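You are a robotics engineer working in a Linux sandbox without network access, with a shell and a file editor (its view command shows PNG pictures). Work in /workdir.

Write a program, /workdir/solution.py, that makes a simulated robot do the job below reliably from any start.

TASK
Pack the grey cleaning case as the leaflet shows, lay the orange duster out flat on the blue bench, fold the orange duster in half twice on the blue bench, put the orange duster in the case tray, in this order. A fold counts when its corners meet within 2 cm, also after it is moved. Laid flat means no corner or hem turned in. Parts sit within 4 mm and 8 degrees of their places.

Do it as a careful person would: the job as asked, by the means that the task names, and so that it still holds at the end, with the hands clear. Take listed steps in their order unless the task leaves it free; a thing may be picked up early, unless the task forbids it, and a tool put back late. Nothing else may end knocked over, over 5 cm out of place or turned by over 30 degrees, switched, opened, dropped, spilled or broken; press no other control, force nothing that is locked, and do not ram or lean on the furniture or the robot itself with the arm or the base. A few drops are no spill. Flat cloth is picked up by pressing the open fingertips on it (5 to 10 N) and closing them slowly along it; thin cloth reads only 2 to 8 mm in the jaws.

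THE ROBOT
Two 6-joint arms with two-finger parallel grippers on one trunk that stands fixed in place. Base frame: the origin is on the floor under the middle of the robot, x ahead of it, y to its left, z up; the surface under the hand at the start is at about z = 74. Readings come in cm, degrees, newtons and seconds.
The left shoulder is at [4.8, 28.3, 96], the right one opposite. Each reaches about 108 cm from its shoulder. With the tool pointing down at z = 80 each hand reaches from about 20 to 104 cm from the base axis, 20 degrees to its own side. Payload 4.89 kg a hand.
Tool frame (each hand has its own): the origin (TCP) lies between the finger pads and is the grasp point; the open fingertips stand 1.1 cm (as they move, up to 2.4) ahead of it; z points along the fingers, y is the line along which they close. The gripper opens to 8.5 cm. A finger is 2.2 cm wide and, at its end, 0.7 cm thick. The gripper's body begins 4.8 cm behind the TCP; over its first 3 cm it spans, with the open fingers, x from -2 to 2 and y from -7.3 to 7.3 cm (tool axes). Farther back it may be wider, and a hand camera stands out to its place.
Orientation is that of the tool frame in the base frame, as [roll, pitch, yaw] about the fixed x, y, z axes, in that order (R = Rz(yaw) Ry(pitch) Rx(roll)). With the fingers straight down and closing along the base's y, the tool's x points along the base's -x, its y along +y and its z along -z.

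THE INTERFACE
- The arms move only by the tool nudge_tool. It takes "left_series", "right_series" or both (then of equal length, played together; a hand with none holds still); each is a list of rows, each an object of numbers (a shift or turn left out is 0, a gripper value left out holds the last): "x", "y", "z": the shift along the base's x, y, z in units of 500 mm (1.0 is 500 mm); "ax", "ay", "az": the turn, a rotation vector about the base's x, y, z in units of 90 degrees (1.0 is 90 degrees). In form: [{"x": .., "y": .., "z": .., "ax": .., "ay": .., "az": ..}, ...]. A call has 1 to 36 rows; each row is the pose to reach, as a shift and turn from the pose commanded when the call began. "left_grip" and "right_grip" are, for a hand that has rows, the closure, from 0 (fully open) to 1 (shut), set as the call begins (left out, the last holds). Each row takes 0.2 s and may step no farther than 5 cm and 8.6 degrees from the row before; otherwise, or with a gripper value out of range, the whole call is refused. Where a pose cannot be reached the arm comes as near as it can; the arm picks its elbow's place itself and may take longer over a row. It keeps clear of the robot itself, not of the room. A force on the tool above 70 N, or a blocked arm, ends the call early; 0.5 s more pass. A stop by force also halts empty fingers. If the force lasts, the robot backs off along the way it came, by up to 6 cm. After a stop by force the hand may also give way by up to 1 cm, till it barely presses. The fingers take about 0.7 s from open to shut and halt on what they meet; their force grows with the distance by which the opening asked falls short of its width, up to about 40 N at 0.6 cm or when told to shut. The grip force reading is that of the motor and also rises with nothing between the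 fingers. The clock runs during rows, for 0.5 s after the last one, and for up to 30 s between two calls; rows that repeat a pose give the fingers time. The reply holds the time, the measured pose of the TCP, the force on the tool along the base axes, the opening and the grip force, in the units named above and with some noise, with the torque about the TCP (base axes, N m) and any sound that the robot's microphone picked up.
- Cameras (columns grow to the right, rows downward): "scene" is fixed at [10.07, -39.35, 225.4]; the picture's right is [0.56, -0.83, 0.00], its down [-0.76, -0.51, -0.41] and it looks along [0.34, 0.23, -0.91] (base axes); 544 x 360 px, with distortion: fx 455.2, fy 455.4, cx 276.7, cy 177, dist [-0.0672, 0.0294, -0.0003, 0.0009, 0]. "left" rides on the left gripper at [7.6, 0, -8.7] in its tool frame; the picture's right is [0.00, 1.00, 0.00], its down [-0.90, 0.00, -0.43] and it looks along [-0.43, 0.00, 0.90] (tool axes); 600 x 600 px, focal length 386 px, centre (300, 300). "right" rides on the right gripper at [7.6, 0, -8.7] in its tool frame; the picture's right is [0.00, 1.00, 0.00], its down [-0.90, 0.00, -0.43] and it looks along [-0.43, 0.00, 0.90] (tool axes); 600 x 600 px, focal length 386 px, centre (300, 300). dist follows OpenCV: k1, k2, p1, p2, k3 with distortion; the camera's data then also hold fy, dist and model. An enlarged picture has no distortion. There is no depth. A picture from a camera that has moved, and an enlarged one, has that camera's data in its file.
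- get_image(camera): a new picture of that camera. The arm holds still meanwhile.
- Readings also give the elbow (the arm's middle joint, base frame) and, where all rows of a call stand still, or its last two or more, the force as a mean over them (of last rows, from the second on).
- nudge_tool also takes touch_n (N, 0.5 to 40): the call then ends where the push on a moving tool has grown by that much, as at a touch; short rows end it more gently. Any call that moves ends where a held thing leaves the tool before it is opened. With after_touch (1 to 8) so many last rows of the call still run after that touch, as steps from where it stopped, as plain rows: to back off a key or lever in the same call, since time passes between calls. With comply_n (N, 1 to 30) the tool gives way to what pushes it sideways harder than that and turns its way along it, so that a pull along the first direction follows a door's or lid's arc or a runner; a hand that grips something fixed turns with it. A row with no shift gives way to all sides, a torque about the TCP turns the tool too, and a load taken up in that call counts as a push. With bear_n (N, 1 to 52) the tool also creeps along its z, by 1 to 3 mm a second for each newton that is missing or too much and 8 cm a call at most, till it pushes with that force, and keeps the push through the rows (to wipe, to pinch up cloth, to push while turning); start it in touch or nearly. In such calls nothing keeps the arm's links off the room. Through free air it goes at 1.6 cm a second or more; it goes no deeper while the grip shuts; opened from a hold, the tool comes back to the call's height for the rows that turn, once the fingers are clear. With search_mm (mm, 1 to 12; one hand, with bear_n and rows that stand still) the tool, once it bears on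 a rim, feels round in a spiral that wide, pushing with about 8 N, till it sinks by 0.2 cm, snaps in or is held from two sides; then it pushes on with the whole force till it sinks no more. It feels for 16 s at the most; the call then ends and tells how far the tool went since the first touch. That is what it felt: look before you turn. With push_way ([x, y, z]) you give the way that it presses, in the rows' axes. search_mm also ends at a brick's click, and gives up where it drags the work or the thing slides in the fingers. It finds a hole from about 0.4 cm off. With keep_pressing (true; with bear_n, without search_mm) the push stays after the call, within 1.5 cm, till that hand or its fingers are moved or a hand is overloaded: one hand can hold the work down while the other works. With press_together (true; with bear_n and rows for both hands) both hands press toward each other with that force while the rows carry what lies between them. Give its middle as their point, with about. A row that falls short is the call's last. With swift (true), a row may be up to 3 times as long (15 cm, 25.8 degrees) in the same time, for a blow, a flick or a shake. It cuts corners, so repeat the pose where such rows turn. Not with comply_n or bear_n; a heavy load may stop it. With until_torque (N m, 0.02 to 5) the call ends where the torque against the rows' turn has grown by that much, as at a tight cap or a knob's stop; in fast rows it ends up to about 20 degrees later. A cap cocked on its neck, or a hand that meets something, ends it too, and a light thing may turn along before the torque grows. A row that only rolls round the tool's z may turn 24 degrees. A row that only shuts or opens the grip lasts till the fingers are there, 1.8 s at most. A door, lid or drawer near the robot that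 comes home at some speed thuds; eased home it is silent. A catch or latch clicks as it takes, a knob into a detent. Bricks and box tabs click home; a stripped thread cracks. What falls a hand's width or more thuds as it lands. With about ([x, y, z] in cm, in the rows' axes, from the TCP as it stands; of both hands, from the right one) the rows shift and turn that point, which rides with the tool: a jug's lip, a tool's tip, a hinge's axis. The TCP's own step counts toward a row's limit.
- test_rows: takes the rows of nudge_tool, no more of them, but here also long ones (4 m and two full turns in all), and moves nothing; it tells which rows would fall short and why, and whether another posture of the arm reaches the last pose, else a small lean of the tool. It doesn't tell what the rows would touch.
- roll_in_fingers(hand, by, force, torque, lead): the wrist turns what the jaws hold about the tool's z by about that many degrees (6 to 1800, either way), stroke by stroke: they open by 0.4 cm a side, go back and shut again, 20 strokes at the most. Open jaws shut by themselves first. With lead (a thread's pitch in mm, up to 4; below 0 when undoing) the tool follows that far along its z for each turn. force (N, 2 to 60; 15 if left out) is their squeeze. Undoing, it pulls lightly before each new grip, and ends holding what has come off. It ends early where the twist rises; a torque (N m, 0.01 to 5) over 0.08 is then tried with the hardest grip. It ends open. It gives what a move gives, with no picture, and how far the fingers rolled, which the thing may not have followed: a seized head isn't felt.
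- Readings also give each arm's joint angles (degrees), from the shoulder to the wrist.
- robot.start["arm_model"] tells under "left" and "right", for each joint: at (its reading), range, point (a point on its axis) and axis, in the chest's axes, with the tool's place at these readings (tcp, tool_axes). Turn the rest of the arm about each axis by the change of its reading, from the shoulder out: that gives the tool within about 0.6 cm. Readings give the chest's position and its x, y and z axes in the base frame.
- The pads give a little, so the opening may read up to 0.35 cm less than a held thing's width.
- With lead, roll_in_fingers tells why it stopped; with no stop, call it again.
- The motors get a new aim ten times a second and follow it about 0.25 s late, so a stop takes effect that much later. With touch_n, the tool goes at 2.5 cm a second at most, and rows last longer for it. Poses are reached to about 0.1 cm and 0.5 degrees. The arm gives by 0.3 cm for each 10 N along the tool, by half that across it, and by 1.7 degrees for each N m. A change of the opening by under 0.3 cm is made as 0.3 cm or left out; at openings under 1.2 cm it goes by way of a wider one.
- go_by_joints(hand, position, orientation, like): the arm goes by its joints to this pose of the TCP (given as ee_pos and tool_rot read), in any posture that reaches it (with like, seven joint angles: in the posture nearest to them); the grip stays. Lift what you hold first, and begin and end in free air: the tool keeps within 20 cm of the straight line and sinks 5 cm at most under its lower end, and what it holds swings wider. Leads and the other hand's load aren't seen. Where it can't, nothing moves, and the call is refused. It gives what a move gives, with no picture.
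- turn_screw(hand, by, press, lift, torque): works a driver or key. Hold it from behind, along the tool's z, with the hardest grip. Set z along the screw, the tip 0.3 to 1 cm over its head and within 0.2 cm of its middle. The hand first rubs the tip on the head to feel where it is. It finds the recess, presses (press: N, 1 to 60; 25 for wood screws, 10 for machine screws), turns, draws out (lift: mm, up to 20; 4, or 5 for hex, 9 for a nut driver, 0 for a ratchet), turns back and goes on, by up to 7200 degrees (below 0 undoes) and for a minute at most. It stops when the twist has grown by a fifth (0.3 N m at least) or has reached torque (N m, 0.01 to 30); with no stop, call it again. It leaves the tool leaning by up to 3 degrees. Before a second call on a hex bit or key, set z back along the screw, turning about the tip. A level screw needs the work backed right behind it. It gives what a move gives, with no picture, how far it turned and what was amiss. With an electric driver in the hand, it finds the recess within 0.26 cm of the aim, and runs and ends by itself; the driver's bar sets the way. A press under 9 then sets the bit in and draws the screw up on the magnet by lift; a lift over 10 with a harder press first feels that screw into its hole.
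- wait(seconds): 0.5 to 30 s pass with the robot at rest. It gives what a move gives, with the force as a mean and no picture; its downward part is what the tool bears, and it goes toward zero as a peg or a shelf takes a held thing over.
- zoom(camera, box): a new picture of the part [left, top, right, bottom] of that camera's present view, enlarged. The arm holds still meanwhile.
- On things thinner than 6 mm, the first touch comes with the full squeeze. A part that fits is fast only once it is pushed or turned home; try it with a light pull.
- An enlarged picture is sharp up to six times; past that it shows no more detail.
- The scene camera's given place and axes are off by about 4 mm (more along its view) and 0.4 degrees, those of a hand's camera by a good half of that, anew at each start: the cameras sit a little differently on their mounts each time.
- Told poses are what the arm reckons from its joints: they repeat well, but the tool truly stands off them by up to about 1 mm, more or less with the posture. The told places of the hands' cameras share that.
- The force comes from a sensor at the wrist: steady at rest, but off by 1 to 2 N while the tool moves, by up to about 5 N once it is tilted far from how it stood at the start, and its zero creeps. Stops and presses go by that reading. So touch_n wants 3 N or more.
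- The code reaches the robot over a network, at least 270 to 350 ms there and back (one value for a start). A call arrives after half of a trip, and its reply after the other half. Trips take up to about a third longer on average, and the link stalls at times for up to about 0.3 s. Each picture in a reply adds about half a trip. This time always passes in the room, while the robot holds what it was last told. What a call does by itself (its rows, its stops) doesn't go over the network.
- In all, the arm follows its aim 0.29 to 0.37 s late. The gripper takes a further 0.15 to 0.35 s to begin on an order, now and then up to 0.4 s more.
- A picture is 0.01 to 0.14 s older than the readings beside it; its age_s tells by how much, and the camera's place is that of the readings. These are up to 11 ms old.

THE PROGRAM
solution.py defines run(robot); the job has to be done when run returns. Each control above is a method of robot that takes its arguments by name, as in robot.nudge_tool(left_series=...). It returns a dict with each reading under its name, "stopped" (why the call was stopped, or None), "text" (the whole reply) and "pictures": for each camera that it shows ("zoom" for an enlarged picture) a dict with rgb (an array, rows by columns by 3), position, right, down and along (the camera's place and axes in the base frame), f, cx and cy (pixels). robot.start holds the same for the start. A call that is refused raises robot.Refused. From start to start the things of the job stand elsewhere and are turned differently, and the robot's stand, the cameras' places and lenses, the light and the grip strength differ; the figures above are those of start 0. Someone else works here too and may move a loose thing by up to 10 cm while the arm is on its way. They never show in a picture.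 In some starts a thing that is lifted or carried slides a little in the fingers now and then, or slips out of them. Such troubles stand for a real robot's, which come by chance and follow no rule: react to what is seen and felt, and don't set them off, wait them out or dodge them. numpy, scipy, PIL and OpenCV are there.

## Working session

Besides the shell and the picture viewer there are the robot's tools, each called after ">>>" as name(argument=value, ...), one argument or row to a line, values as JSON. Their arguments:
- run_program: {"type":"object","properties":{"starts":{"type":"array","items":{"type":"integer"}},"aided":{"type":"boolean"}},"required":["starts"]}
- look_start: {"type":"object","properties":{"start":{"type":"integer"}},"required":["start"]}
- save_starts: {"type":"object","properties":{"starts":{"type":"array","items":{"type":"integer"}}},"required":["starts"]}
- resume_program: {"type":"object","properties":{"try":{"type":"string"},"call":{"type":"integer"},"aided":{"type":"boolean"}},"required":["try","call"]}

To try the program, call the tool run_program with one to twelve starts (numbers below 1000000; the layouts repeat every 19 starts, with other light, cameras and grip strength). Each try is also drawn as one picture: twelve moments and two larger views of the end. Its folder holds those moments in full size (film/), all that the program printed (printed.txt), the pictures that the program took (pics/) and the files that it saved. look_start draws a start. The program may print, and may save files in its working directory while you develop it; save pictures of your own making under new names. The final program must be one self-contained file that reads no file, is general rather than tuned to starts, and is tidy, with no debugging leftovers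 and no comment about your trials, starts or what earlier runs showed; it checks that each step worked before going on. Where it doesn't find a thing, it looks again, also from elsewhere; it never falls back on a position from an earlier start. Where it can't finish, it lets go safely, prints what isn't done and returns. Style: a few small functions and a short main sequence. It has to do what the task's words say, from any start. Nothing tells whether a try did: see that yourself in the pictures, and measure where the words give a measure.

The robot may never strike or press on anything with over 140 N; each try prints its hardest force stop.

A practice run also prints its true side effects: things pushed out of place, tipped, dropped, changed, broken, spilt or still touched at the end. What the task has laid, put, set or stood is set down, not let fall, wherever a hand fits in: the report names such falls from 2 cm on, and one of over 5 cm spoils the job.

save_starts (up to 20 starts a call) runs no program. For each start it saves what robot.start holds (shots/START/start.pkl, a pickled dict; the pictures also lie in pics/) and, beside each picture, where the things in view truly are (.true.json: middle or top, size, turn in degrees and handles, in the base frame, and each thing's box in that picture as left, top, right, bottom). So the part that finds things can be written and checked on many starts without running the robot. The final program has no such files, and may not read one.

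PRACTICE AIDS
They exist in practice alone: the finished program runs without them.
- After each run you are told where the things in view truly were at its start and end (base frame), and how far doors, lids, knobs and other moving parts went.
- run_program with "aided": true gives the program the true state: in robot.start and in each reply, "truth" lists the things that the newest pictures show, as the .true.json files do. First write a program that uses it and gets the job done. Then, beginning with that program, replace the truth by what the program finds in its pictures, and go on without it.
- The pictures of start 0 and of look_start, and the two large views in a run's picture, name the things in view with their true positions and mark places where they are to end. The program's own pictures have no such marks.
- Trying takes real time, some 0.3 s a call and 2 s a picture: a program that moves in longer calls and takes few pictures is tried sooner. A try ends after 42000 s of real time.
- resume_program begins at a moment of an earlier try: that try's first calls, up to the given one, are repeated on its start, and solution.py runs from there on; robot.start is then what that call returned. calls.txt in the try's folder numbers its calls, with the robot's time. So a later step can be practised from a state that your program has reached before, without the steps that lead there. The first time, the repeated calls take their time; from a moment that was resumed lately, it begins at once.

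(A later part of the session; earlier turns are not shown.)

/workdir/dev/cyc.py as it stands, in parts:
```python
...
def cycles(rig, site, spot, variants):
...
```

```bash
cat > /tmp/cy.py <<'E'
import sys,json,glob,numpy as np
np.set_printoptions(suppress=True,linewidth=200)
stages=sys.argv[2].split(',')
for run in sorted(glob.glob(f'/workdir/runs/{sys.argv[1]}_*')):
    try: rows=[json.loads(l) for l in open(run+'/cycles.jsonl')]
    except FileNotFoundError: continue
    for r in rows:
        if r['stage'] in stages:
            c=np.array(r['corners']); o=np.argsort(c[:,2]) 
            print(run.split('start')[1],r['cycle'],r['stage'],'#',r['call'],r['miss'],' '.join('(%.1f %.1f %.1f)'%tuple(p) for p in c-np.r_[c.mean(0)[:2],74]),r['sides'],r['area'])
E
python3 /tmp/cy.py 072 two; echo; python3 /tmp/cy.py 071 two;  echo; python3 /tmp/cy.py 070 two; cp /tmp/cy.py /workdir/dev/helpers/
```

```text
0 0 two # 284 1.6 (0.0 0.6 0.1) (-0.7 0.6 0.3) (0.4 -0.6 0.1) (0.1 -0.6 0.4) [14.8, 14.1, 15.5, 14.0] 226
0 1 two # 431 6.6 (3.8 -1.5 0.1) (1.1 4.5 0.1) (3.4 4.2 0.1) (-8.4 -7.1 1.8) [14.5, 16.0, 12.1, 16.6] 237
39 0 two # 305 1.1 (-0.1 -0.3 0.2) (0.2 0.4 0.2) (0.4 0.1 0.7) (-0.5 -0.1 0.1) [15.0, 14.5, 14.0, 14.5] 222
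39 1 two # 540 1.7 (-0.4 0.3 1.7) (0.0 -0.5 0.3) (0.3 -0.6 0.4) (0.0 0.6 1.0) [14.6, 13.9, 15.4, 14.5] 225
41 0 two # 286 2.1 (-0.7 0.8 1.2) (0.5 -0.6 0.1) (0.4 -0.6 0.9) (-0.1 0.6 1.1) [14.8, 13.9, 15.9, 14.0] 227
43 0 two # 451 1.5 (0.2 0.3 0.7) (0.4 -0.3 0.4) (0.4 -0.4 0.1) (-0.8 0.3 0.7) [14.8, 14.5, 15.1, 14.3] 220
44 0 two # 348 1.4 (0.4 -0.7 0.3) (-0.2 0.6 0.1) (-0.2 0.5 0.5) (0.0 -0.6 0.1) [14.0, 14.8, 13.6, 15.4] 223
44 1 two # 602 2.5 (-0.4 0.7 0.5) (0.6 -0.7 0.4) (0.8 -0.7 0.1) (-1.1 0.7 1.2) [14.9, 14.3, 15.6, 13.5] 225
46 0 two # 276 1.7 (0.0 0.5 0.4) (-0.2 0.4 1.5) (0.2 -0.5 0.1) (-0.1 -0.5 0.3) [14.5, 14.6, 14.9, 14.5] 226
47 0 two # 305 1.8 (0.3 -0.7 0.1) (-0.5 0.7 0.8) (-0.0 0.7 0.8) (0.4 -0.6 0.5) [14.3, 14.7, 13.6, 15.7] 226
47 1 two # 504 2.6 (-0.1 0.9 0.9) (0.6 -0.5 1.1) (0.6 -0.2 0.3) (-1.0 -0.2 2.3) [13.9, 14.7, 14.1, 15.5] 224
49 0 two # 466 1.6 (0.1 0.5 1.1) (-0.3 -0.7 0.1) (0.1 -0.5 0.5) (0.1 0.5 0.1) [14.4, 14.9, 14.9, 14.3] 226
50 0 two # 360 2.4 (-0.3 1.0 0.3) (-0.5 -1.4 0.3) (0.8 -0.6 0.6) (-0.1 1.0 0.1) [14.8, 13.9, 15.7, 13.5] 228
55 0 two # 411 1.6 (-0.4 0.7 0.8) (-0.2 0.4 0.1) (0.4 -0.4 0.2) (0.2 -0.6 0.1) [14.0, 14.8, 13.7, 15.6] 228
56 0 two # 317 2.2 (0.5 -0.6 0.1) (0.4 -0.4 0.2) (-0.1 0.6 0.2) (-1.0 0.6 1.2) [14.9, 14.2, 15.7, 13.6] 225
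56 1 two # 479 2.7 (0.1 0.7 0.9) (-1.1 0.7 1.4) (0.7 -0.8 0.1) (0.3 -0.5 0.2) [14.8, 14.2, 15.6, 14.2] 224

11 0 two # 414 1.8 (0.2 0.1 0.2) (-0.3 -0.0 1.4) (0.2 -0.3 1.8) (-0.1 0.3 0.1) [15.0, 14.5, 14.1, 14.6] 217
18 0 two # 239 1.3 (-0.4 0.2 0.3) (0.5 -0.0 0.4) (0.5 -0.3 0.8) (-0.5 0.2 0.1) [15.1, 14.4, 14.3, 14.3] 217
5 0 two # 249 1.1 (-0.1 0.3 0.2) (0.2 -0.3 0.3) (0.3 -0.2 0.6) (-0.6 0.2 0.1) [14.8, 14.4, 14.4, 14.2] 216
6 0 two # 359 1.8 (-0.2 0.3 0.4) (0.2 -0.5 0.5) (0.3 -0.3 1.5) (-0.4 0.5 0.1) [15.0, 14.1, 13.9, 15.0] 218
8 0 two # 268 3.3 (-0.2 0.9 0.4) (0.3 -2.3 0.4) (0.3 0.6 1.1) (-0.4 0.9 0.2) [15.1, 14.4, 14.4, 14.4] 217
```

```bash
cd /workdir; python3 /tmp/cy.py 072 two,slid,bent,tray,patted | cut -c1-120; grep -h "clamped\|bent" runs/072_start{44,49,50,47}/log.txt | cut -c1-220
```

```text
0 0 two # 284 1.6 (0.0 0.6 0.1) (-0.7 0.6 0.3) (0.4 -0.6 0.1) (0.1 -0.6 0.4) [14.8, 14.1, 15.5, 14.0] 226
0 0 slid # 292 1.6 (-0.4 -0.4 0.1) (0.1 -0.9 0.3) (0.1 0.7 0.1) (0.4 0.5 0.4) [15.9, 14.3, 14.6, 14.1] 226
0 0 bent # 299 1.6 (-0.5 -0.4 0.0) (0.1 -0.9 0.3) (0.1 0.7 0.2) (0.3 0.5 0.4) [15.9, 14.4, 14.7, 14.1] 226
0 0 tray # 316 1.9 (-0.7 0.2 0.5) (-0.8 -0.7 0.8) (0.9 0.1 0.6) (0.6 0.3 0.8) [14.4, 15.1, 14.3, 16.3] 236
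0 0 patted # 325 1.8 (-0.7 0.2 0.5) (-0.7 -0.7 0.8) (0.9 0.1 0.6) (0.6 0.3 0.8) [14.4, 15.1, 14.4, 16.1] 236
0 1 two # 431 6.6 (3.8 -1.5 0.1) (1.1 4.5 0.1) (3.4 4.2 0.1) (-8.4 -7.1 1.8) [14.5, 16.0, 12.1, 16.6] 237
0 1 slid # 439 6.6 (-1.5 3.8 0.1) (-4.1 -2.3 0.1) (-5.4 -0.4 0.1) (10.9 -1.2 1.3) [16.9, 15.2, 15.6, 12.5] 246
0 1 bent # 446 6.6 (-1.5 3.8 0.1) (-4.1 -2.3 0.1) (-5.4 -0.4 0.0) (10.9 -1.2 1.3) [16.9, 15.2, 15.6, 12.5] 246
0 1 tray # 462 7.8 (-1.8 8.4 0.5) (-3.5 -7.3 0.5) (-5.8 1.9 2.0) (11.0 -2.9 0.6) [8.8, 15.8, 15.0, 18.5] 264
0 1 patted # 471 8.2 (-1.2 8.9 0.8) (-4.0 -7.2 0.5) (-5.6 2.1 2.0) (10.8 -3.8 0.6) [8.7, 16.1, 14.7, 19.3] 266
39 0 two # 305 1.1 (-0.1 -0.3 0.2) (0.2 0.4 0.2) (0.4 0.1 0.7) (-0.5 -0.1 0.1) [15.0, 14.5, 14.0, 14.5] 222
39 0 slid # 313 1.1 (0.3 0.1 0.2) (-0.5 -0.1 0.2) (-0.3 0.2 0.7) (0.5 -0.3 0.1) [14.3, 14.7, 15.0, 14.6] 223
39 0 bent # 320 1.1 (0.3 0.2 0.2) (-0.5 -0.1 0.1) (-0.5 0.2 0.5) (0.5 -0.2 0.1) [14.3, 14.9, 14.9, 14.5] 223
39 0 tray # 336 1.1 (0.4 -0.1 0.8) (-0.5 0.3 0.9) (-0.3 0.3 1.2) (0.3 -0.5 0.7) [14.4, 15.3, 14.7, 14.2] 229
39 0 patted # 345 1.1 (0.4 -0.2 0.6) (-0.4 0.3 0.6) (-0.3 0.4 0.9) (0.2 -0.5 0.5) [14.6, 15.4, 14.7, 14.3] 230
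39 1 two # 540 1.7 (-0.4 0.3 1.7) (0.0 -0.5 0.3) (0.3 -0.6 0.4) (0.0 0.6 1.0) [14.6, 13.9, 15.4, 14.5] 225
39 1 slid # 548 1.7 (0.1 -0.5 1.6) (0.2 0.5 0.2) (0.2 0.6 0.4) (-0.4 -0.4 1.0) [15.4, 14.3, 14.7, 14.1] 222
39 1 bent # 555 1.6 (-0.1 -0.7 0.9) (0.2 0.5 0.1) (0.4 0.7 0.3) (-0.4 -0.4 0.3) [15.4, 14.1, 14.8, 14.1] 223
39 1 tray # 573 1.9 (-0.7 -0.4 1.6) (0.8 0.1 0.5) (0.6 0.3 0.7) (-0.6 0.1 0.8) [14.5, 15.3, 13.7, 15.6] 234
39 1 patted # 582 2.0 (-0.8 -0.3 1.6) (0.8 0.0 0.5) (0.6 0.2 0.7) (-0.6 0.0 0.8) [14.4, 15.3, 13.9, 15.6] 234
41 0 two # 286 2.1 (-0.7 0.8 1.2) (0.5 -0.6 0.1) (0.4 -0.6 0.9) (-0.1 0.6 1.1) [14.8, 13.9, 15.9, 14.0] 227
41 0 slid # 294 2.2 (-0.1 -1.0 1.3) (0.1 0.8 0.0) (0.2 0.8 0.9) (-0.3 -0.5 1.1) [15.6, 14.1, 14.6, 14.1] 223
41 0 bent # 301 2.2 (-0.1 -1.1 1.1) (0.1 0.8 0.0) (0.2 0.8 0.8) (-0.2 -0.5 0.8) [15.5, 14.2, 14.7, 14.1] 224
41 0 tray # 317 2.6 (-1.1 -0.7 1.9) (1.1 0.4 1.0) (0.8 0.5 1.5) (-0.7 -0.2 1.6) [13.9, 15.3, 14.2, 16.2] 237
41 0 patted # 326 2.5 (-1.1 -0.7 1.6) (1.0 0.4 0.9) (0.7 0.6 1.2) (-0.8 -0.2 1.2) [13.9, 15.3, 14.3, 16.3] 237
43 0 two # 451 1.5 (0.2 0.3 0.7) (0.4 -0.3 0.4) (0.4 -0.4 0.1) (-0.8 0.3 0.7) [14.8, 14.5, 15.1, 14.3] 220
43 0 slid # 459 1.6 (-0.3 -0.1 0.7) (-0.1 0.5 0.4) (-0.1 0.5 0.1) (0.5 -0.8 0.7) [15.1, 14.5, 14.6, 14.1] 217
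43 0 bent # 466 1.4 (-0.2 -0.1 0.6) (0.1 0.5 0.3) (-0.0 0.5 0.1) (0.2 -0.8 0.7) [14.9, 14.5, 14.4, 14.3] 217
43 0 tray # 482 1.6 (-0.2 0.2 1.2) (0.4 0.4 0.8) (0.2 0.2 0.5) (-0.4 -0.9 1.3) [14.6, 14.7, 14.7, 15.0] 226
43 0 patted # 491 1.5 (-0.2 0.2 1.1) (0.4 0.4 0.8) (0.2 0.2 0.5) (-0.4 -0.9 1.2) [14.5, 14.9, 14.5, 15.0] 226
44 0 two # 348 1.4 (0.4 -0.7 0.3) (-0.2 0.6 0.1) (-0.2 0.5 0.5) (0.0 -0.6 0.1) [14.0, 14.8, 13.6, 15.4] 223
44 0 slid # 356 1.4 (0.2 0.7 0.3) (-0.3 -0.6 0.1) (-0.3 -0.5 0.5) (0.3 0.3 0.1) [15.4, 14.3, 14.8, 13.8] 224
44 0 bent # 363 1.6 (0.3 0.8 0.4) (-0.3 -0.6 0.1) (-0.2 -0.6 0.3) (0.3 0.3 0.1) [15.4, 14.2, 14.8, 13.8] 224
44 0 tray # 379 7.0 (0.6 2.2 0.5) (-0.8 1.4 0.5) (-0.8 1.2 0.7) (0.9 -4.7 1.4) [14.6, 15.9, 12.6, 14.2] 223
44 0 patted # 388 7.0 (0.6 2.2 0.5) (-0.8 1.4 0.5) (-0.8 1.2 0.7) (0.9 -4.7 1.4) [14.6, 16.0, 12.6, 14.3] 223
44 1 two # 602 2.5 (-0.4 0.7 0.5) (0.6 -0.7 0.4) (0.8 -0.7 0.1) (-1.1 0.7 1.2) [14.9, 14.3, 15.6, 13.5] 225
44 1 slid # 610 2.6 (-0.2 -0.8 0.4) (-0.0 1.0 0.4) (-0.0 1.0 0.1) (0.4 -1.3 1.2) [15.8, 13.8, 14.4, 14.3] 223
44 1 bent # 617 2.7 (-0.3 -0.8 0.4) (0.0 1.0 0.4) (-0.1 1.1 0.1) (0.3 -1.3 1.2) [15.9, 13.8, 14.4, 14.3] 223
44 1 tray # 633 2.7 (-0.8 -0.2 0.8) (0.7 0.9 0.7) (0.9 0.6 0.5) (-0.6 -1.2 1.7) [13.9, 14.8, 14.5, 16.0] 234
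44 1 patted # 642 2.7 (-0.8 -0.2 0.8) (0.7 0.8 0.7) (0.9 0.6 0.5) (-0.6 -1.2 1.7) [13.8, 14.8, 14.6, 15.8] 234
46 0 two # 276 1.7 (0.0 0.5 0.4) (-0.2 0.4 1.5) (0.2 -0.5 0.1) (-0.1 -0.5 0.3) [14.5, 14.6, 14.9, 14.5] 226
46 0 slid # 284 1.8 (-0.4 -0.2 0.4) (-0.2 -0.5 1.5) (0.2 0.5 0.1) (0.4 0.3 0.3) [15.2, 14.5, 14.7, 13.9] 224
46 0 bent # 291 1.5 (-0.2 -0.3 0.3) (-0.4 -0.6 0.9) (0.2 0.5 0.1) (0.5 0.3 0.3) [14.9, 14.1, 14.9, 14.5] 225
46 0 tray # 307 1.6 (-0.4 0.2 0.8) (-0.6 -0.2 1.6) (0.5 -0.0 0.5) (0.4 0.1 0.7) [14.6, 15.1, 15.1, 14.6] 233
46 0 patted # 316 1.5 (-0.4 0.2 0.8) (-0.6 -0.2 1.5) (0.5 -0.0 0.5) (0.4 0.1 0.7) [14.5, 15.3, 14.9, 14.6] 233
47 0 two # 305 1.8 (0.3 -0.7 0.1) (-0.5 0.7 0.8) (-0.0 0.7 0.8) (0.4 -0.6 0.5) [14.3, 14.7, 13.6, 15.7] 226
47 0 slid # 313 2.0 (0.8 0.3 0.1) (-0.8 -0.7 0.7) (-0.7 0.0 0.8) (0.6 0.3 0.4) [14.1, 14.8, 13.6, 15.7] 222
47 1 two # 504 2.6 (-0.1 0.9 0.9) (0.6 -0.5 1.1) (0.6 -0.2 0.3) (-1.0 -0.2 2.3) [13.9, 14.7, 14.1, 15.5] 224
47 1 slid # 512 4.3 (-0.7 0.2 0.9) (0.6 1.2 1.2) (0.2 1.2 0.3) (-0.2 -2.6 2.2) [15.5, 14.8, 14.6, 14.0] 228
47 1 bent # 519 4.2 (-0.6 0.2 0.8) (0.6 1.2 1.1) (0.3 1.2 0.3) (-0.2 -2.6 2.1) [15.6, 15.0, 14.4, 14.0] 229
47 1 tray # 538 4.2 (-3.2 -0.3 2.3) (0.6 -1.5 0.9) (1.7 13.0 0.1) (1.0 -11.1 0.5) [23.4, 8.8, 18.9, 14.7] 287
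47 1 patted # 549 4.2 (-3.2 -0.3 2.3) (0.6 -1.5 0.9) (1.7 13.0 0.1) (1.0 -11.1 0.5) [23.8, 8.9, 19.6, 15.4] 304
49 0 two # 466 1.6 (0.1 0.5 1.1) (-0.3 -0.7 0.1) (0.1 -0.5 0.5) (0.1 0.5 0.1) [14.4, 14.9, 14.9, 14.3] 226
49 0 slid # 475 1.3 (-0.5 -0.3 0.7) (0.6 0.2 0.1) (0.3 0.4 0.3) (-0.4 -0.2 -0.3) [14.4, 14.8, 14.9, 14.7] 227
49 0 bent # 482 1.5 (-0.6 -0.3 0.6) (0.7 0.2 0.1) (0.3 0.3 0.3) (-0.3 -0.2 -0.4) [14.4, 14.7, 14.9, 14.8] 227
49 0 tray # 498 7.3 (-0.6 1.9 2.0) (0.1 -5.2 0.5) (0.5 2.1 0.8) (0.0 1.2 0.5) [16.5, 12.2, 15.0, 14.4] 226
49 0 patted # 509 7.4 (-0.8 2.1 1.4) (0.1 -5.2 0.5) (0.5 2.1 0.5) (0.2 1.1 0.5) [16.6, 12.1, 15.0, 14.8] 228
50 0 two # 360 2.4 (-0.3 1.0 0.3) (-0.5 -1.4 0.3) (0.8 -0.6 0.6) (-0.1 1.0 0.1) [14.8, 13.9, 15.7, 13.5] 228
50 0 slid # 368 2.5 (-0.5 -0.9 0.2) (1.3 0.7 0.2) (-0.1 1.0 0.5) (-0.7 -0.8 0.0) [16.0, 13.8, 14.9, 14.1] 226
50 0 bent # 375 2.6 (-0.5 -0.9 0.2) (1.4 0.7 0.2) (-0.1 1.0 0.5) (-0.7 -0.8 0.0) [16.0, 13.8, 14.9, 14.1] 226
50 0 tray # 391 7.0 (-1.1 1.3 0.7) (1.5 -4.7 1.3) (0.9 2.2 0.7) (-1.1 1.3 0.5) [14.9, 15.8, 12.8, 13.7] 224
50 0 patted # 400 7.0 (-1.2 1.3 0.7) (1.5 -4.7 1.3) (0.9 2.2 0.6) (-1.2 1.3 0.5) [14.9, 15.9, 12.5, 13.9] 225
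55 0 two # 411 1.6 (-0.4 0.7 0.8) (-0.2 0.4 0.1) (0.4 -0.4 0.2) (0.2 -0.6 0.1) [14.0, 14.8, 13.7, 15.6] 228
55 0 slid # 419 1.7 (-0.2 -0.8 0.7) (-0.2 -0.4 0.0) (0.0 0.7 0.1) (0.3 0.6 0.0) [15.4, 14.1, 14.8, 14.1] 226
55 0 bent # 426 1.6 (-0.2 -0.8 0.6) (-0.2 -0.4 0.1) (0.0 0.7 0.1) (0.3 0.6 0.0) [15.6, 14.0, 14.8, 14.1] 226
55 0 tray # 444 1.9 (-1.0 -0.3 1.3) (-0.2 -0.1 0.5) (0.6 0.3 0.8) (0.7 0.1 0.6) [15.0, 14.3, 15.3, 14.8] 236
55 0 patted # 454 1.9 (-1.1 -0.4 1.0) (-0.2 -0.1 0.5) (0.5 0.2 0.6) (0.8 0.1 0.5) [16.0, 14.2, 15.3, 13.8] 236
56 0 two # 317 2.2 (0.5 -0.6 0.1) (0.4 -0.4 0.2) (-0.1 0.6 0.2) (-1.0 0.6 1.2) [14.9, 14.2, 15.7, 13.6] 225
56 0 slid # 325 2.2 (0.0 0.8 0.1) (0.0 0.6 0.2) (-0.3 -0.4 0.1) (0.2 -1.1 1.2) [15.6, 14.4, 14.4, 14.1] 223
56 0 bent # 332 2.2 (0.0 0.9 0.1) (0.1 0.7 0.2) (-0.4 -0.4 0.3) (0.2 -1.1 1.1) [15.6, 14.4, 14.4, 14.3] 223
56 0 tray # 348 2.4 (0.6 0.6 0.8) (0.4 0.6 0.9) (-0.6 -0.1 1.6) (-0.5 -1.1 2.0) [14.2, 14.7, 14.8, 15.4] 228
56 0 patted # 356 2.4 (0.9 0.4 0.5) (0.7 0.6 0.6) (-0.7 -0.1 0.7) (-0.9 -0.9 1.4) [14.2, 14.9, 14.5, 15.8] 232
56 1 two # 479 2.7 (0.1 0.7 0.9) (-1.1 0.7 1.4) (0.7 -0.8 0.1) (0.3 -0.5 0.2) [14.8, 14.2, 15.6, 14.2] 224
56 1 slid # 487 2.7 (-0.6 -0.3 0.9) (0.2 -1.3 1.4) (0.1 1.1 0.1) (0.1 0.6 0.2) [15.6, 14.4, 14.2, 14.3] 222
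56 1 bent # 494 2.5 (-0.5 -0.4 0.6) (0.2 -1.2 1.0) (0.2 1.1 0.1) (0.2 0.6 0.3) [15.8, 14.2, 14.4, 14.1] 222
56 1 tray # 510 2.6 (-0.8 0.1 0.8) (-0.8 -1.1 1.4) (0.9 0.7 0.5) (0.6 0.4 0.6) [14.3, 14.6, 14.6, 15.9] 230
56 1 patted # 519 2.6 (-0.8 0.1 0.8) (-0.8 -1.1 1.4) (0.9 0.7 0.5) (0.6 0.4 0.6) [14.2, 14.6, 14.7, 15.9] 231
[826s #338 r1355] clamped [(0.24, 42.6), (0.32, 9.2)] [[76.7, 9.3, 0.4], [48.0, 9.2, 1.9], [47.8, 9.0, 2.0], [76.3, 9.5, 0.2]]
[875s #358 r1515] bent [-0.   -0.    0.34] [[48.8, 3.4, 0.1], [48.2, 1.9, 0.2], [48.3, 2.0, 0.6], [48.9, 2.9, -0.1]]
[884s #363 r1523] REC 0 bent 1.6 6 [[48.8, 3.4, 0.4], [48.2, 2.0, 0.1], [48.3, 2.0, 0.3], [48.8, 2.9, 0.1]]
[906s #372 r1568] clamped [(0.32, 42.6)] [[49.4, 3.3, 2.2], [48.9, 1.9, 2.8], [48.9, 1.9, 3.0], [50.5, 3.0, 0.7]]
[1489s #594 r3443] clamped [(0.28, 42.5), (0.24, 43.2)] [[47.9, 9.1, 2.2], [76.9, 9.3, 0.4], [77.2, 9.4, 0.1], [48.1, 9.0, 1.8]]
[1534s #612 r3547] bent [-0.02  0.07  0.35] [[48.5, 2.5, 0.5], [48.7, 4.3, 0.2], [48.6, 4.4, 0.0], [49.1, 2.2, 1.2]]
[1542s #617 r3555] REC 1 bent 2.7 6 [[48.4, 2.5, 0.4], [48.7, 4.3, 0.4], [48.6, 4.4, 0.1], [49.0, 2.0, 1.2]]
[1565s #626 r3596] clamped [(0.32, 42.8)] [[49.0, 2.3, 2.5], [49.3, 4.2, 2.2], [49.7, 4.4, 1.7], [49.3, 1.9, 2.4]]
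[1213s #456 r3181] clamped [(0.43, 5.2), (0.23, 36.2)] [[43.5, 7.6, 1.6], [72.1, 7.2, 0.1], [72.4, 7.2, 1.1], [44.4, 7.7, 2.1]]
[1264s #477 r3367] bent [ 0.03 -0.    0.44] [[43.7, -1.9, 0.4], [45.0, -1.3, 0.0], [44.7, -1.1, 0.1], [44.0, -1.6, -0.6]]
[1272s #482 r3376] REC 0 bent 1.5 6 [[43.7, -1.8, 0.6], [45.0, -1.3, 0.1], [44.6, -1.2, 0.3], [44.0, -1.7, -0.4]]
[1296s #491 r3416] clamped [(0.32, 35.8)] [[44.2, -1.9, 3.0], [44.0, -1.2, -0.1], [45.1, -0.8, 1.7], [45.4, -1.6, 1.3]]
[888s #352 r1873] clamped [(0.26, 34.2), (0.23, 34.0)] [[38.3, 7.4, 1.4], [66.2, 6.5, 0.9], [67.1, 6.9, 1.5], [38.5, 7.5, 1.6]]
[934s #370 r1975] bent [ 0.04 -0.    0.41] [[38.8, -0.1, 0.3], [40.7, 1.5, 0.1], [39.2, 1.9, 0.3], [38.6, 0.0, 0.0]]
[942s #375 r1989] REC 0 bent 2.6 6 [[38.8, -0.1, 0.2], [40.7, 1.5, 0.2], [39.2, 1.8, 0.5], [38.6, 0.0, 0.0]]
[964s #384 r2064] clamped [(0.26, 33.1)] [[39.4, -0.2, 2.7], [40.2, 1.5, 0.4], [40.1, 1.9, 1.5], [39.5, -0.2, 2.4]]
[708s #297 r1251] clamped [(0.3, 22.7), (0.3, 23.0)] [[57.6, 6.8, 0.3], [28.7, 8.9, 1.1], [29.2, 9.0, 2.0], [57.5, 6.8, 1.2]]
[1209s #494 r2813] clamped [(0.33, 23.2), (0.33, 2.3)] [[29.9, 11.1, 0.3], [57.5, 6.2, 1.2], [58.1, 6.4, 0.1], [29.6, 10.9, 0.1]]
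[1259s #514 r3003] bent [-0.    0.07  0.25] [[29.4, 7.0, 0.2], [30.4, 8.1, 0.1], [30.3, 7.9, 0.1], [29.4, 4.3, 1.6]]
[1267s #519 r3014] REC 1 bent 4.2 6 [[29.4, 6.9, 0.8], [30.6, 7.9, 1.1], [30.3, 7.9, 0.3], [29.8, 4.1, 2.1]]
[1289s #528 r3080] clamped [(0.15, 23.1)] [[30.4, 6.9, 1.3], [30.4, 7.8, 1.0], [30.0, 7.9, 0.1], [29.8, 4.3, 2.3]]
```

```bash
cd /workdir; grep -n "" runs/072_start0/log.txt | sed -n '/#37[0-9]/,/#432/p' | cut -c1-330; echo; sed -n '/#38[0-9]/,/#400/p' runs/072_start40/log.txt | cut -c1-330; grep -A12 "^#397" runs/072_start40/texts.txt | head -30 | cut -c1-400
```

```text
146:[944s #374 r2032] duster 848 sides [28.6 28.8 28.6 28.9] [40.5 40.6] ('open', 1.0, 'z', [0.3, 0.1, 0.2, 0.3], 0.7)
147:[944s #374 r2032] SQ False 1.002 [29.4 29.5] [0.7 0.6 0.5 0.4] [[39.7, 25.4], [38.8, -4.1], [68.2, -5.0], [69.1, 24.5]] [[69.0, 24.6, 0.3], [39.6, 25.1, 0.1], [39.0, -3.9, 0.2], [68.2, -4.6, 0.3]]
148:[944s #374 r2032] smooth
149:[972s #387 r2083] duster 848 sides [28.6 28.7 28.6 28.9] [40.5 40.6] ('open', 1.0, 'z', [0.3, 0.1, 0.2, 0.3], 0.7)
150:[972s #387 r2083] SQ True 1.002 [29.4 29.5] [0.7 0.6 0.5 0.4] [[39.8, 25.4], [38.8, -4.1], [68.2, -5.0], [69.1, 24.5]] [[69.0, 24.6, 0.3], [39.6, 25.1, 0.1], [39.0, -3.9, 0.2], [68.2, -4.6, 0.3]]
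151:[972s #387 r2083] REC 1 flat 0 0 [[69.0, 24.6, 0.3], [39.6, 25.1, 0.1], [39.0, -3.9, 0.2], [68.2, -4.6, 0.3]]
152:[992s #393 r2150] pinched {'left': ([54.4, 22.6], 0.24, 16.9, False), 'right': ([53.7, -2.3], 0.24, 39.2, True)}
153:[996s #395 r2171] taut 25.5 [(0.24, -2.3), (0.24, 1.8)] 5.1
154:[1000s #396 r2190] hang [0.24, 0.24] [[31.8, 12.5, 1.6], [32.7, 10.2, -3.0], [31.3, -18.5, -3.0], [32.2, -16.7, -2.8]]
155:[1016s #402 r2243] duster 439 sides [28.3 14.  29.2 15.5] [32.1 32.6] ('open', 0.52, 'z', [0.1, 0.1, 0.4, 0.1], 2.6)
156:[1016s #403 r2244] REC 1 one 6.8 2 [[43.3, 13.4, 0.1], [36.9, 11.1, 0.1], [35.9, -17.4, 0.4], [36.1, -15.4, 0.1]]
157:[1042s #411 r2303] duster 437 sides [28.2 14.3 29.3 15.3] [31.8 32.8] ('open', 0.52, 'z', [0.1, 0.1, 0.3, 0.1], 2.7)
158:[1042s #412 r2304] REC 1 turned 6.6 2 [[64.2, 2.4, 0.1], [61.4, 8.4, 0.1], [32.8, 7.1, 0.3], [34.9, 7.0, 0.1]]
159:[1065s #421 r2368] clamped [(0.19, 39.6), (0.31, 11.4)] [[63.8, 2.5, 0.1], [60.9, 8.4, 0.1], [33.6, 6.6, 2.2], [34.4, 7.0, 0.1]]
160:[1068s #423 r2387] back 40 [[63.7, 2.5, 0.1], [60.8, 8.4, 0.1], [33.6, 6.6, 2.2], [34.4, 7.0, 0.1]]
161:[1073s #424 r2419] above [[63.8, 2.5, 0.1], [61.0, 8.4, 0.1], [60.7, 8.1, 5.3], [49.6, -3.1, 2.0]]
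162:[1076s #425 r2438] down [62.3  0.4 74. ] [[63.9, 8.0, 74.2], [64.3, -7.3, 74.2]]
163:[1087s #430 r2470] duster 237 sides [14.5 16.  12.1 16.6] [20.6 21.5] ('open', 0.29, 'z', [0.1, 0.1, 0.1, 1.8], 3.5)
164:[1087s #431 r2471] REC 1 two 6.6 3 [[64.6, 2.7, 0.1], [61.9, 8.7, 0.1], [64.2, 8.4, 0.1], [52.4, -2.9, 1.8]]
165:[1108s #438 r2543] duster 246 sides [16.9 15.2 15.6 12.5] [21.3 21.3] ('open', 0.3, 'z', [0.1, 0.1, 0.1, 1.3], 3.0)
166:[1108s #439 r2544] REC 1 slid 6.6 3 [[37.5, 3.7, 0.1], [34.9, -2.4, 0.1], [33.6, -0.5, 0.1], [49.9, -1.3, 1.3]]
167:[1116s #441 r2555] bent [-0.07 -0.01  0.18] [[37.5, 3.7, 0.1], [34.9, -2.4, 0.1], [33.5, -0.4, 0.1], [49.9, -1.3, 1.3]]
168:[1124s #445 r2566] duster 246 sides [16.9 15.2 15.6 12.5] [21.3 21.3] ('open', 0.3, 'z', [0.1, 0.1, 0.0, 1.3], 3.0)
169:[1124s #446 r2567] REC 1 bent 6.6 3 [[37.5, 3.7, 0.1], [34.9, -2.4, 0.1], [33.6, -0.5, 0.0], [49.9, -1.3, 1.3]]
170:[1147s #455 r2628] clamped [(0.19, 39.5)] [[37.4, 3.7, 0.1], [34.7, -2.4, 0.1], [34.7, -0.5, 2.4], [49.8, -1.2, 1.2]]
171:[1168s #461 r2719] duster 264 sides [ 8.8 15.8 15.  18.5] [19.7 21.6] ('open', 0.3, 'z', [0.5, 0.5, 2.0, 0.6], 5.0)
172:[1168s #462 r2720] REC 1 tray 7.8 1 [[46.4, -29.5, 0.5], [44.7, -45.2, 0.5], [42.4, -36.0, 2.0], [59.2, -40.8, 0.6]]
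173:[1184s #470 r2743] duster 266 sides [ 8.7 16.1 14.7 19.3] [20.  21.9] ('open', 0.3, 'z', [0.8, 0.5, 2.0, 0.6], 4.9)
174:[1184s #471 r2744] REC 1 patted 8.2 1 [[46.6, -27.7, 0.8], [43.8, -43.8, 0.5], [42.2, -34.5, 2.0], [58.6, -40.4, 0.6]]
175:[1184s #471 r2744] VARIANT {'inset': 6.2, 'past': -1.2}
176:[1187s #473 r2746] duster 258 sides [14.3  9.8 14.5 18.7] [19.4 20.2] ('open', 0.3, 'z', [0.8, 0.5, 2.0, 0.6], 4.9)
177:[1187s #473 r2746] draw 0 right [ 47.1 -28.5  74.2]
178:[1204s #478 r2824] pinched {'right': ([50.2, -33.0], 3.05, 21.0, False)}
179:[1206s #479 r2835] STOP stopped in row 3 (right hand): the held thing left the tool
180:[1206s #479 r2835] FAILED: the duster slipped out of the fingers
181:[1218s #485 r2845] duster 240 sides [13.5 16.2  8.1 17.4] [19.4 20.2] ('open', 0.29, 'z', [0.9, 0.5, 1.9, 0.6], 4.9)
182:[1218s #485 r2845] draw 0 right [ 48.2 -30.1  74.2]
183:[1222s #486 r2851] STOP stopped in row 14 (right hand): the force on the tool passed its limit at 72 N (the readings are from after the stop)
184:[1222s #486 r2851] FAILED: the hands do not get to the duster
185:[1234s #492 r2879] duster 240 sides [13.5 13.1 10.9 17.7] [18.6 20.3] ('open', 0.29, 'z', [1.2, 0.5, 1.9, 0.6], 4.9)
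186:[1234s #492 r2879] draw 3 right [ 56.4 -30.9  74.2]
187:[1244s #495 r2929] pinched {'right': ([54.4, -36.0], 0.72, 23.2, False)}
188:[1258s #501 r2990] duster 239 sides [ 7.8 26.2 16.4 15.5] [25.3 21.1] ('open', 0.3, 'z', [0.1, 0.1, 0.1, 0.1], 4.0)
189:[1258s #501 r2990] draw 3 right [50.7 27.4 74.2]
190:[1275s #506 r3071] pinched {'right': ([53.1, 22.4], 0.24, 37.9, True)}
191:[1293s #512 r3146] duster 233 sides [ 5.8 21.7 17.9 16.8] [25.2 18.1] ('open', 0.28, 'z', [0.9, 0.1, 0.1, 0.1], 4.0)
192:[1293s #512 r3146] draw 3 left [44.   6.7 74.2]
193:[1313s #518 r3213] pinched {'left': ([47.9, 10.5], 0.17, 39.7, True)}
194:[1330s #524 r3260] duster 314 sides [23.8  4.2 30.4 18.9] [25.3 31.6] ('open', 0.39, 'z', [0.3, 0.2, 0.1, 0.1], 3.4)
195:[1330s #524 r3260] hem -4.5 0.0 [[42.9, 16.3, 74.2], [50.9, -6.8, 74.2]]
196:[1350s #530 r3374] pinched {'left': ([49.5, 16.2], 0.31, 29.7, True), 'right': ([56.0, -2.6], 0.24, 40.2, False)}
197:[1355s #532 r3404] taut 24.9 [(0.31, -2.0), (0.24, 1.8)] 18.3
198:[1372s #539 r3441] duster 269 sides [25.5  8.  32.7 11.6] [29. 32.] ('open', 0.35, 'z', [0.4, 0.1, 0.2, 0.3], 2.9)
199:[1372s #539 r3441] draw 3 right [53.6 28.9 74.2]
200:[1389s #544 r3487] pinched {'right': ([51.6, 23.7], 0.19, 39.7, True)}
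201:[1405s #550 r3521] duster 340 sides [23.4 12.9 30.1  7.9] [31.9 24.7] ('open', 0.42, 'z', [0.1, 0.3, 0.1, 0.6], 2.5)
202:[1405s #550 r3521] hem -6.4 0.0 [[56.9, -6.1, 74.2], [60.7, 18.5, 74.2]]
203:[1425s #556 r3579] pinched {'left': ([54.3, 17.2], 0.19, 30.2, True), 'right': ([51.1, -2.8], 0.17, 40.0, False)}
204:[1431s #558 r3598] taut 24.1 [(0.19, -2.3), (0.17, 2.5)] 31.3

[951s #385 r2210] duster 427 sides [14.  29.6 14.3 29.2] [32.6 32.7] ('open', 0.53, 'z', [0.7, 0.3, 0.2, 0.4], 1.1)
[951s #386 r2211] REC 0 one 0.6 2 [[36.1, 25.7, 0.7], [36.0, -3.6, 0.3], [35.9, -4.2, 0.2], [36.0, 25.5, 0.4]]
[980s #395 r2290] duster 419 sides [14.3 29.6 14.  27.6] [32.1 31.6] ('open', 0.5, 'z', [0.4, 0.3, 0.2, 0.3], 1.9)
[980s #396 r2291] REC 0 turned 0.5 2 [[63.5, 13.6, 0.4], [36.8, 19.6, 0.3], [36.3, 19.8, 0.2], [63.5, 13.7, 0.3]]
[985s #397 r2294] FAILED: the hands do not get to the duster's edge
[990s #400 r2298] VARIANT {'inset': 6.2, 'past': -1.2}
#397 clock: 985.0
left_ee_pos: [36.5, 16.54, 89.48]
left_tool_rot: [144.8, 10.7, 70.0]
left_force: [-0.1, -1.7, 0.3]
left_wrist_torque: [0.13, 0.0, 0.22]
left_finger_gap: 8.51
left_gripper_force: 0.1
left_joint angles: [10.8, -6.0, 0.0, 159.2, 187.3, 76.0, -91.5]
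left_elbow: [1.5, 42.09, 138.3]
left hand out of reach, approached as far as the arm can: row 18 (row 18: the arm would meet the robot's body; short by 1.6 cm and 0.0 degrees)
right_ee_pos: [35.97, 5.82, 87.93]
right_tool_rot: [-144.9, 10.6, -94.8]
right_force: [1.2, 1.7, 0.8]
```

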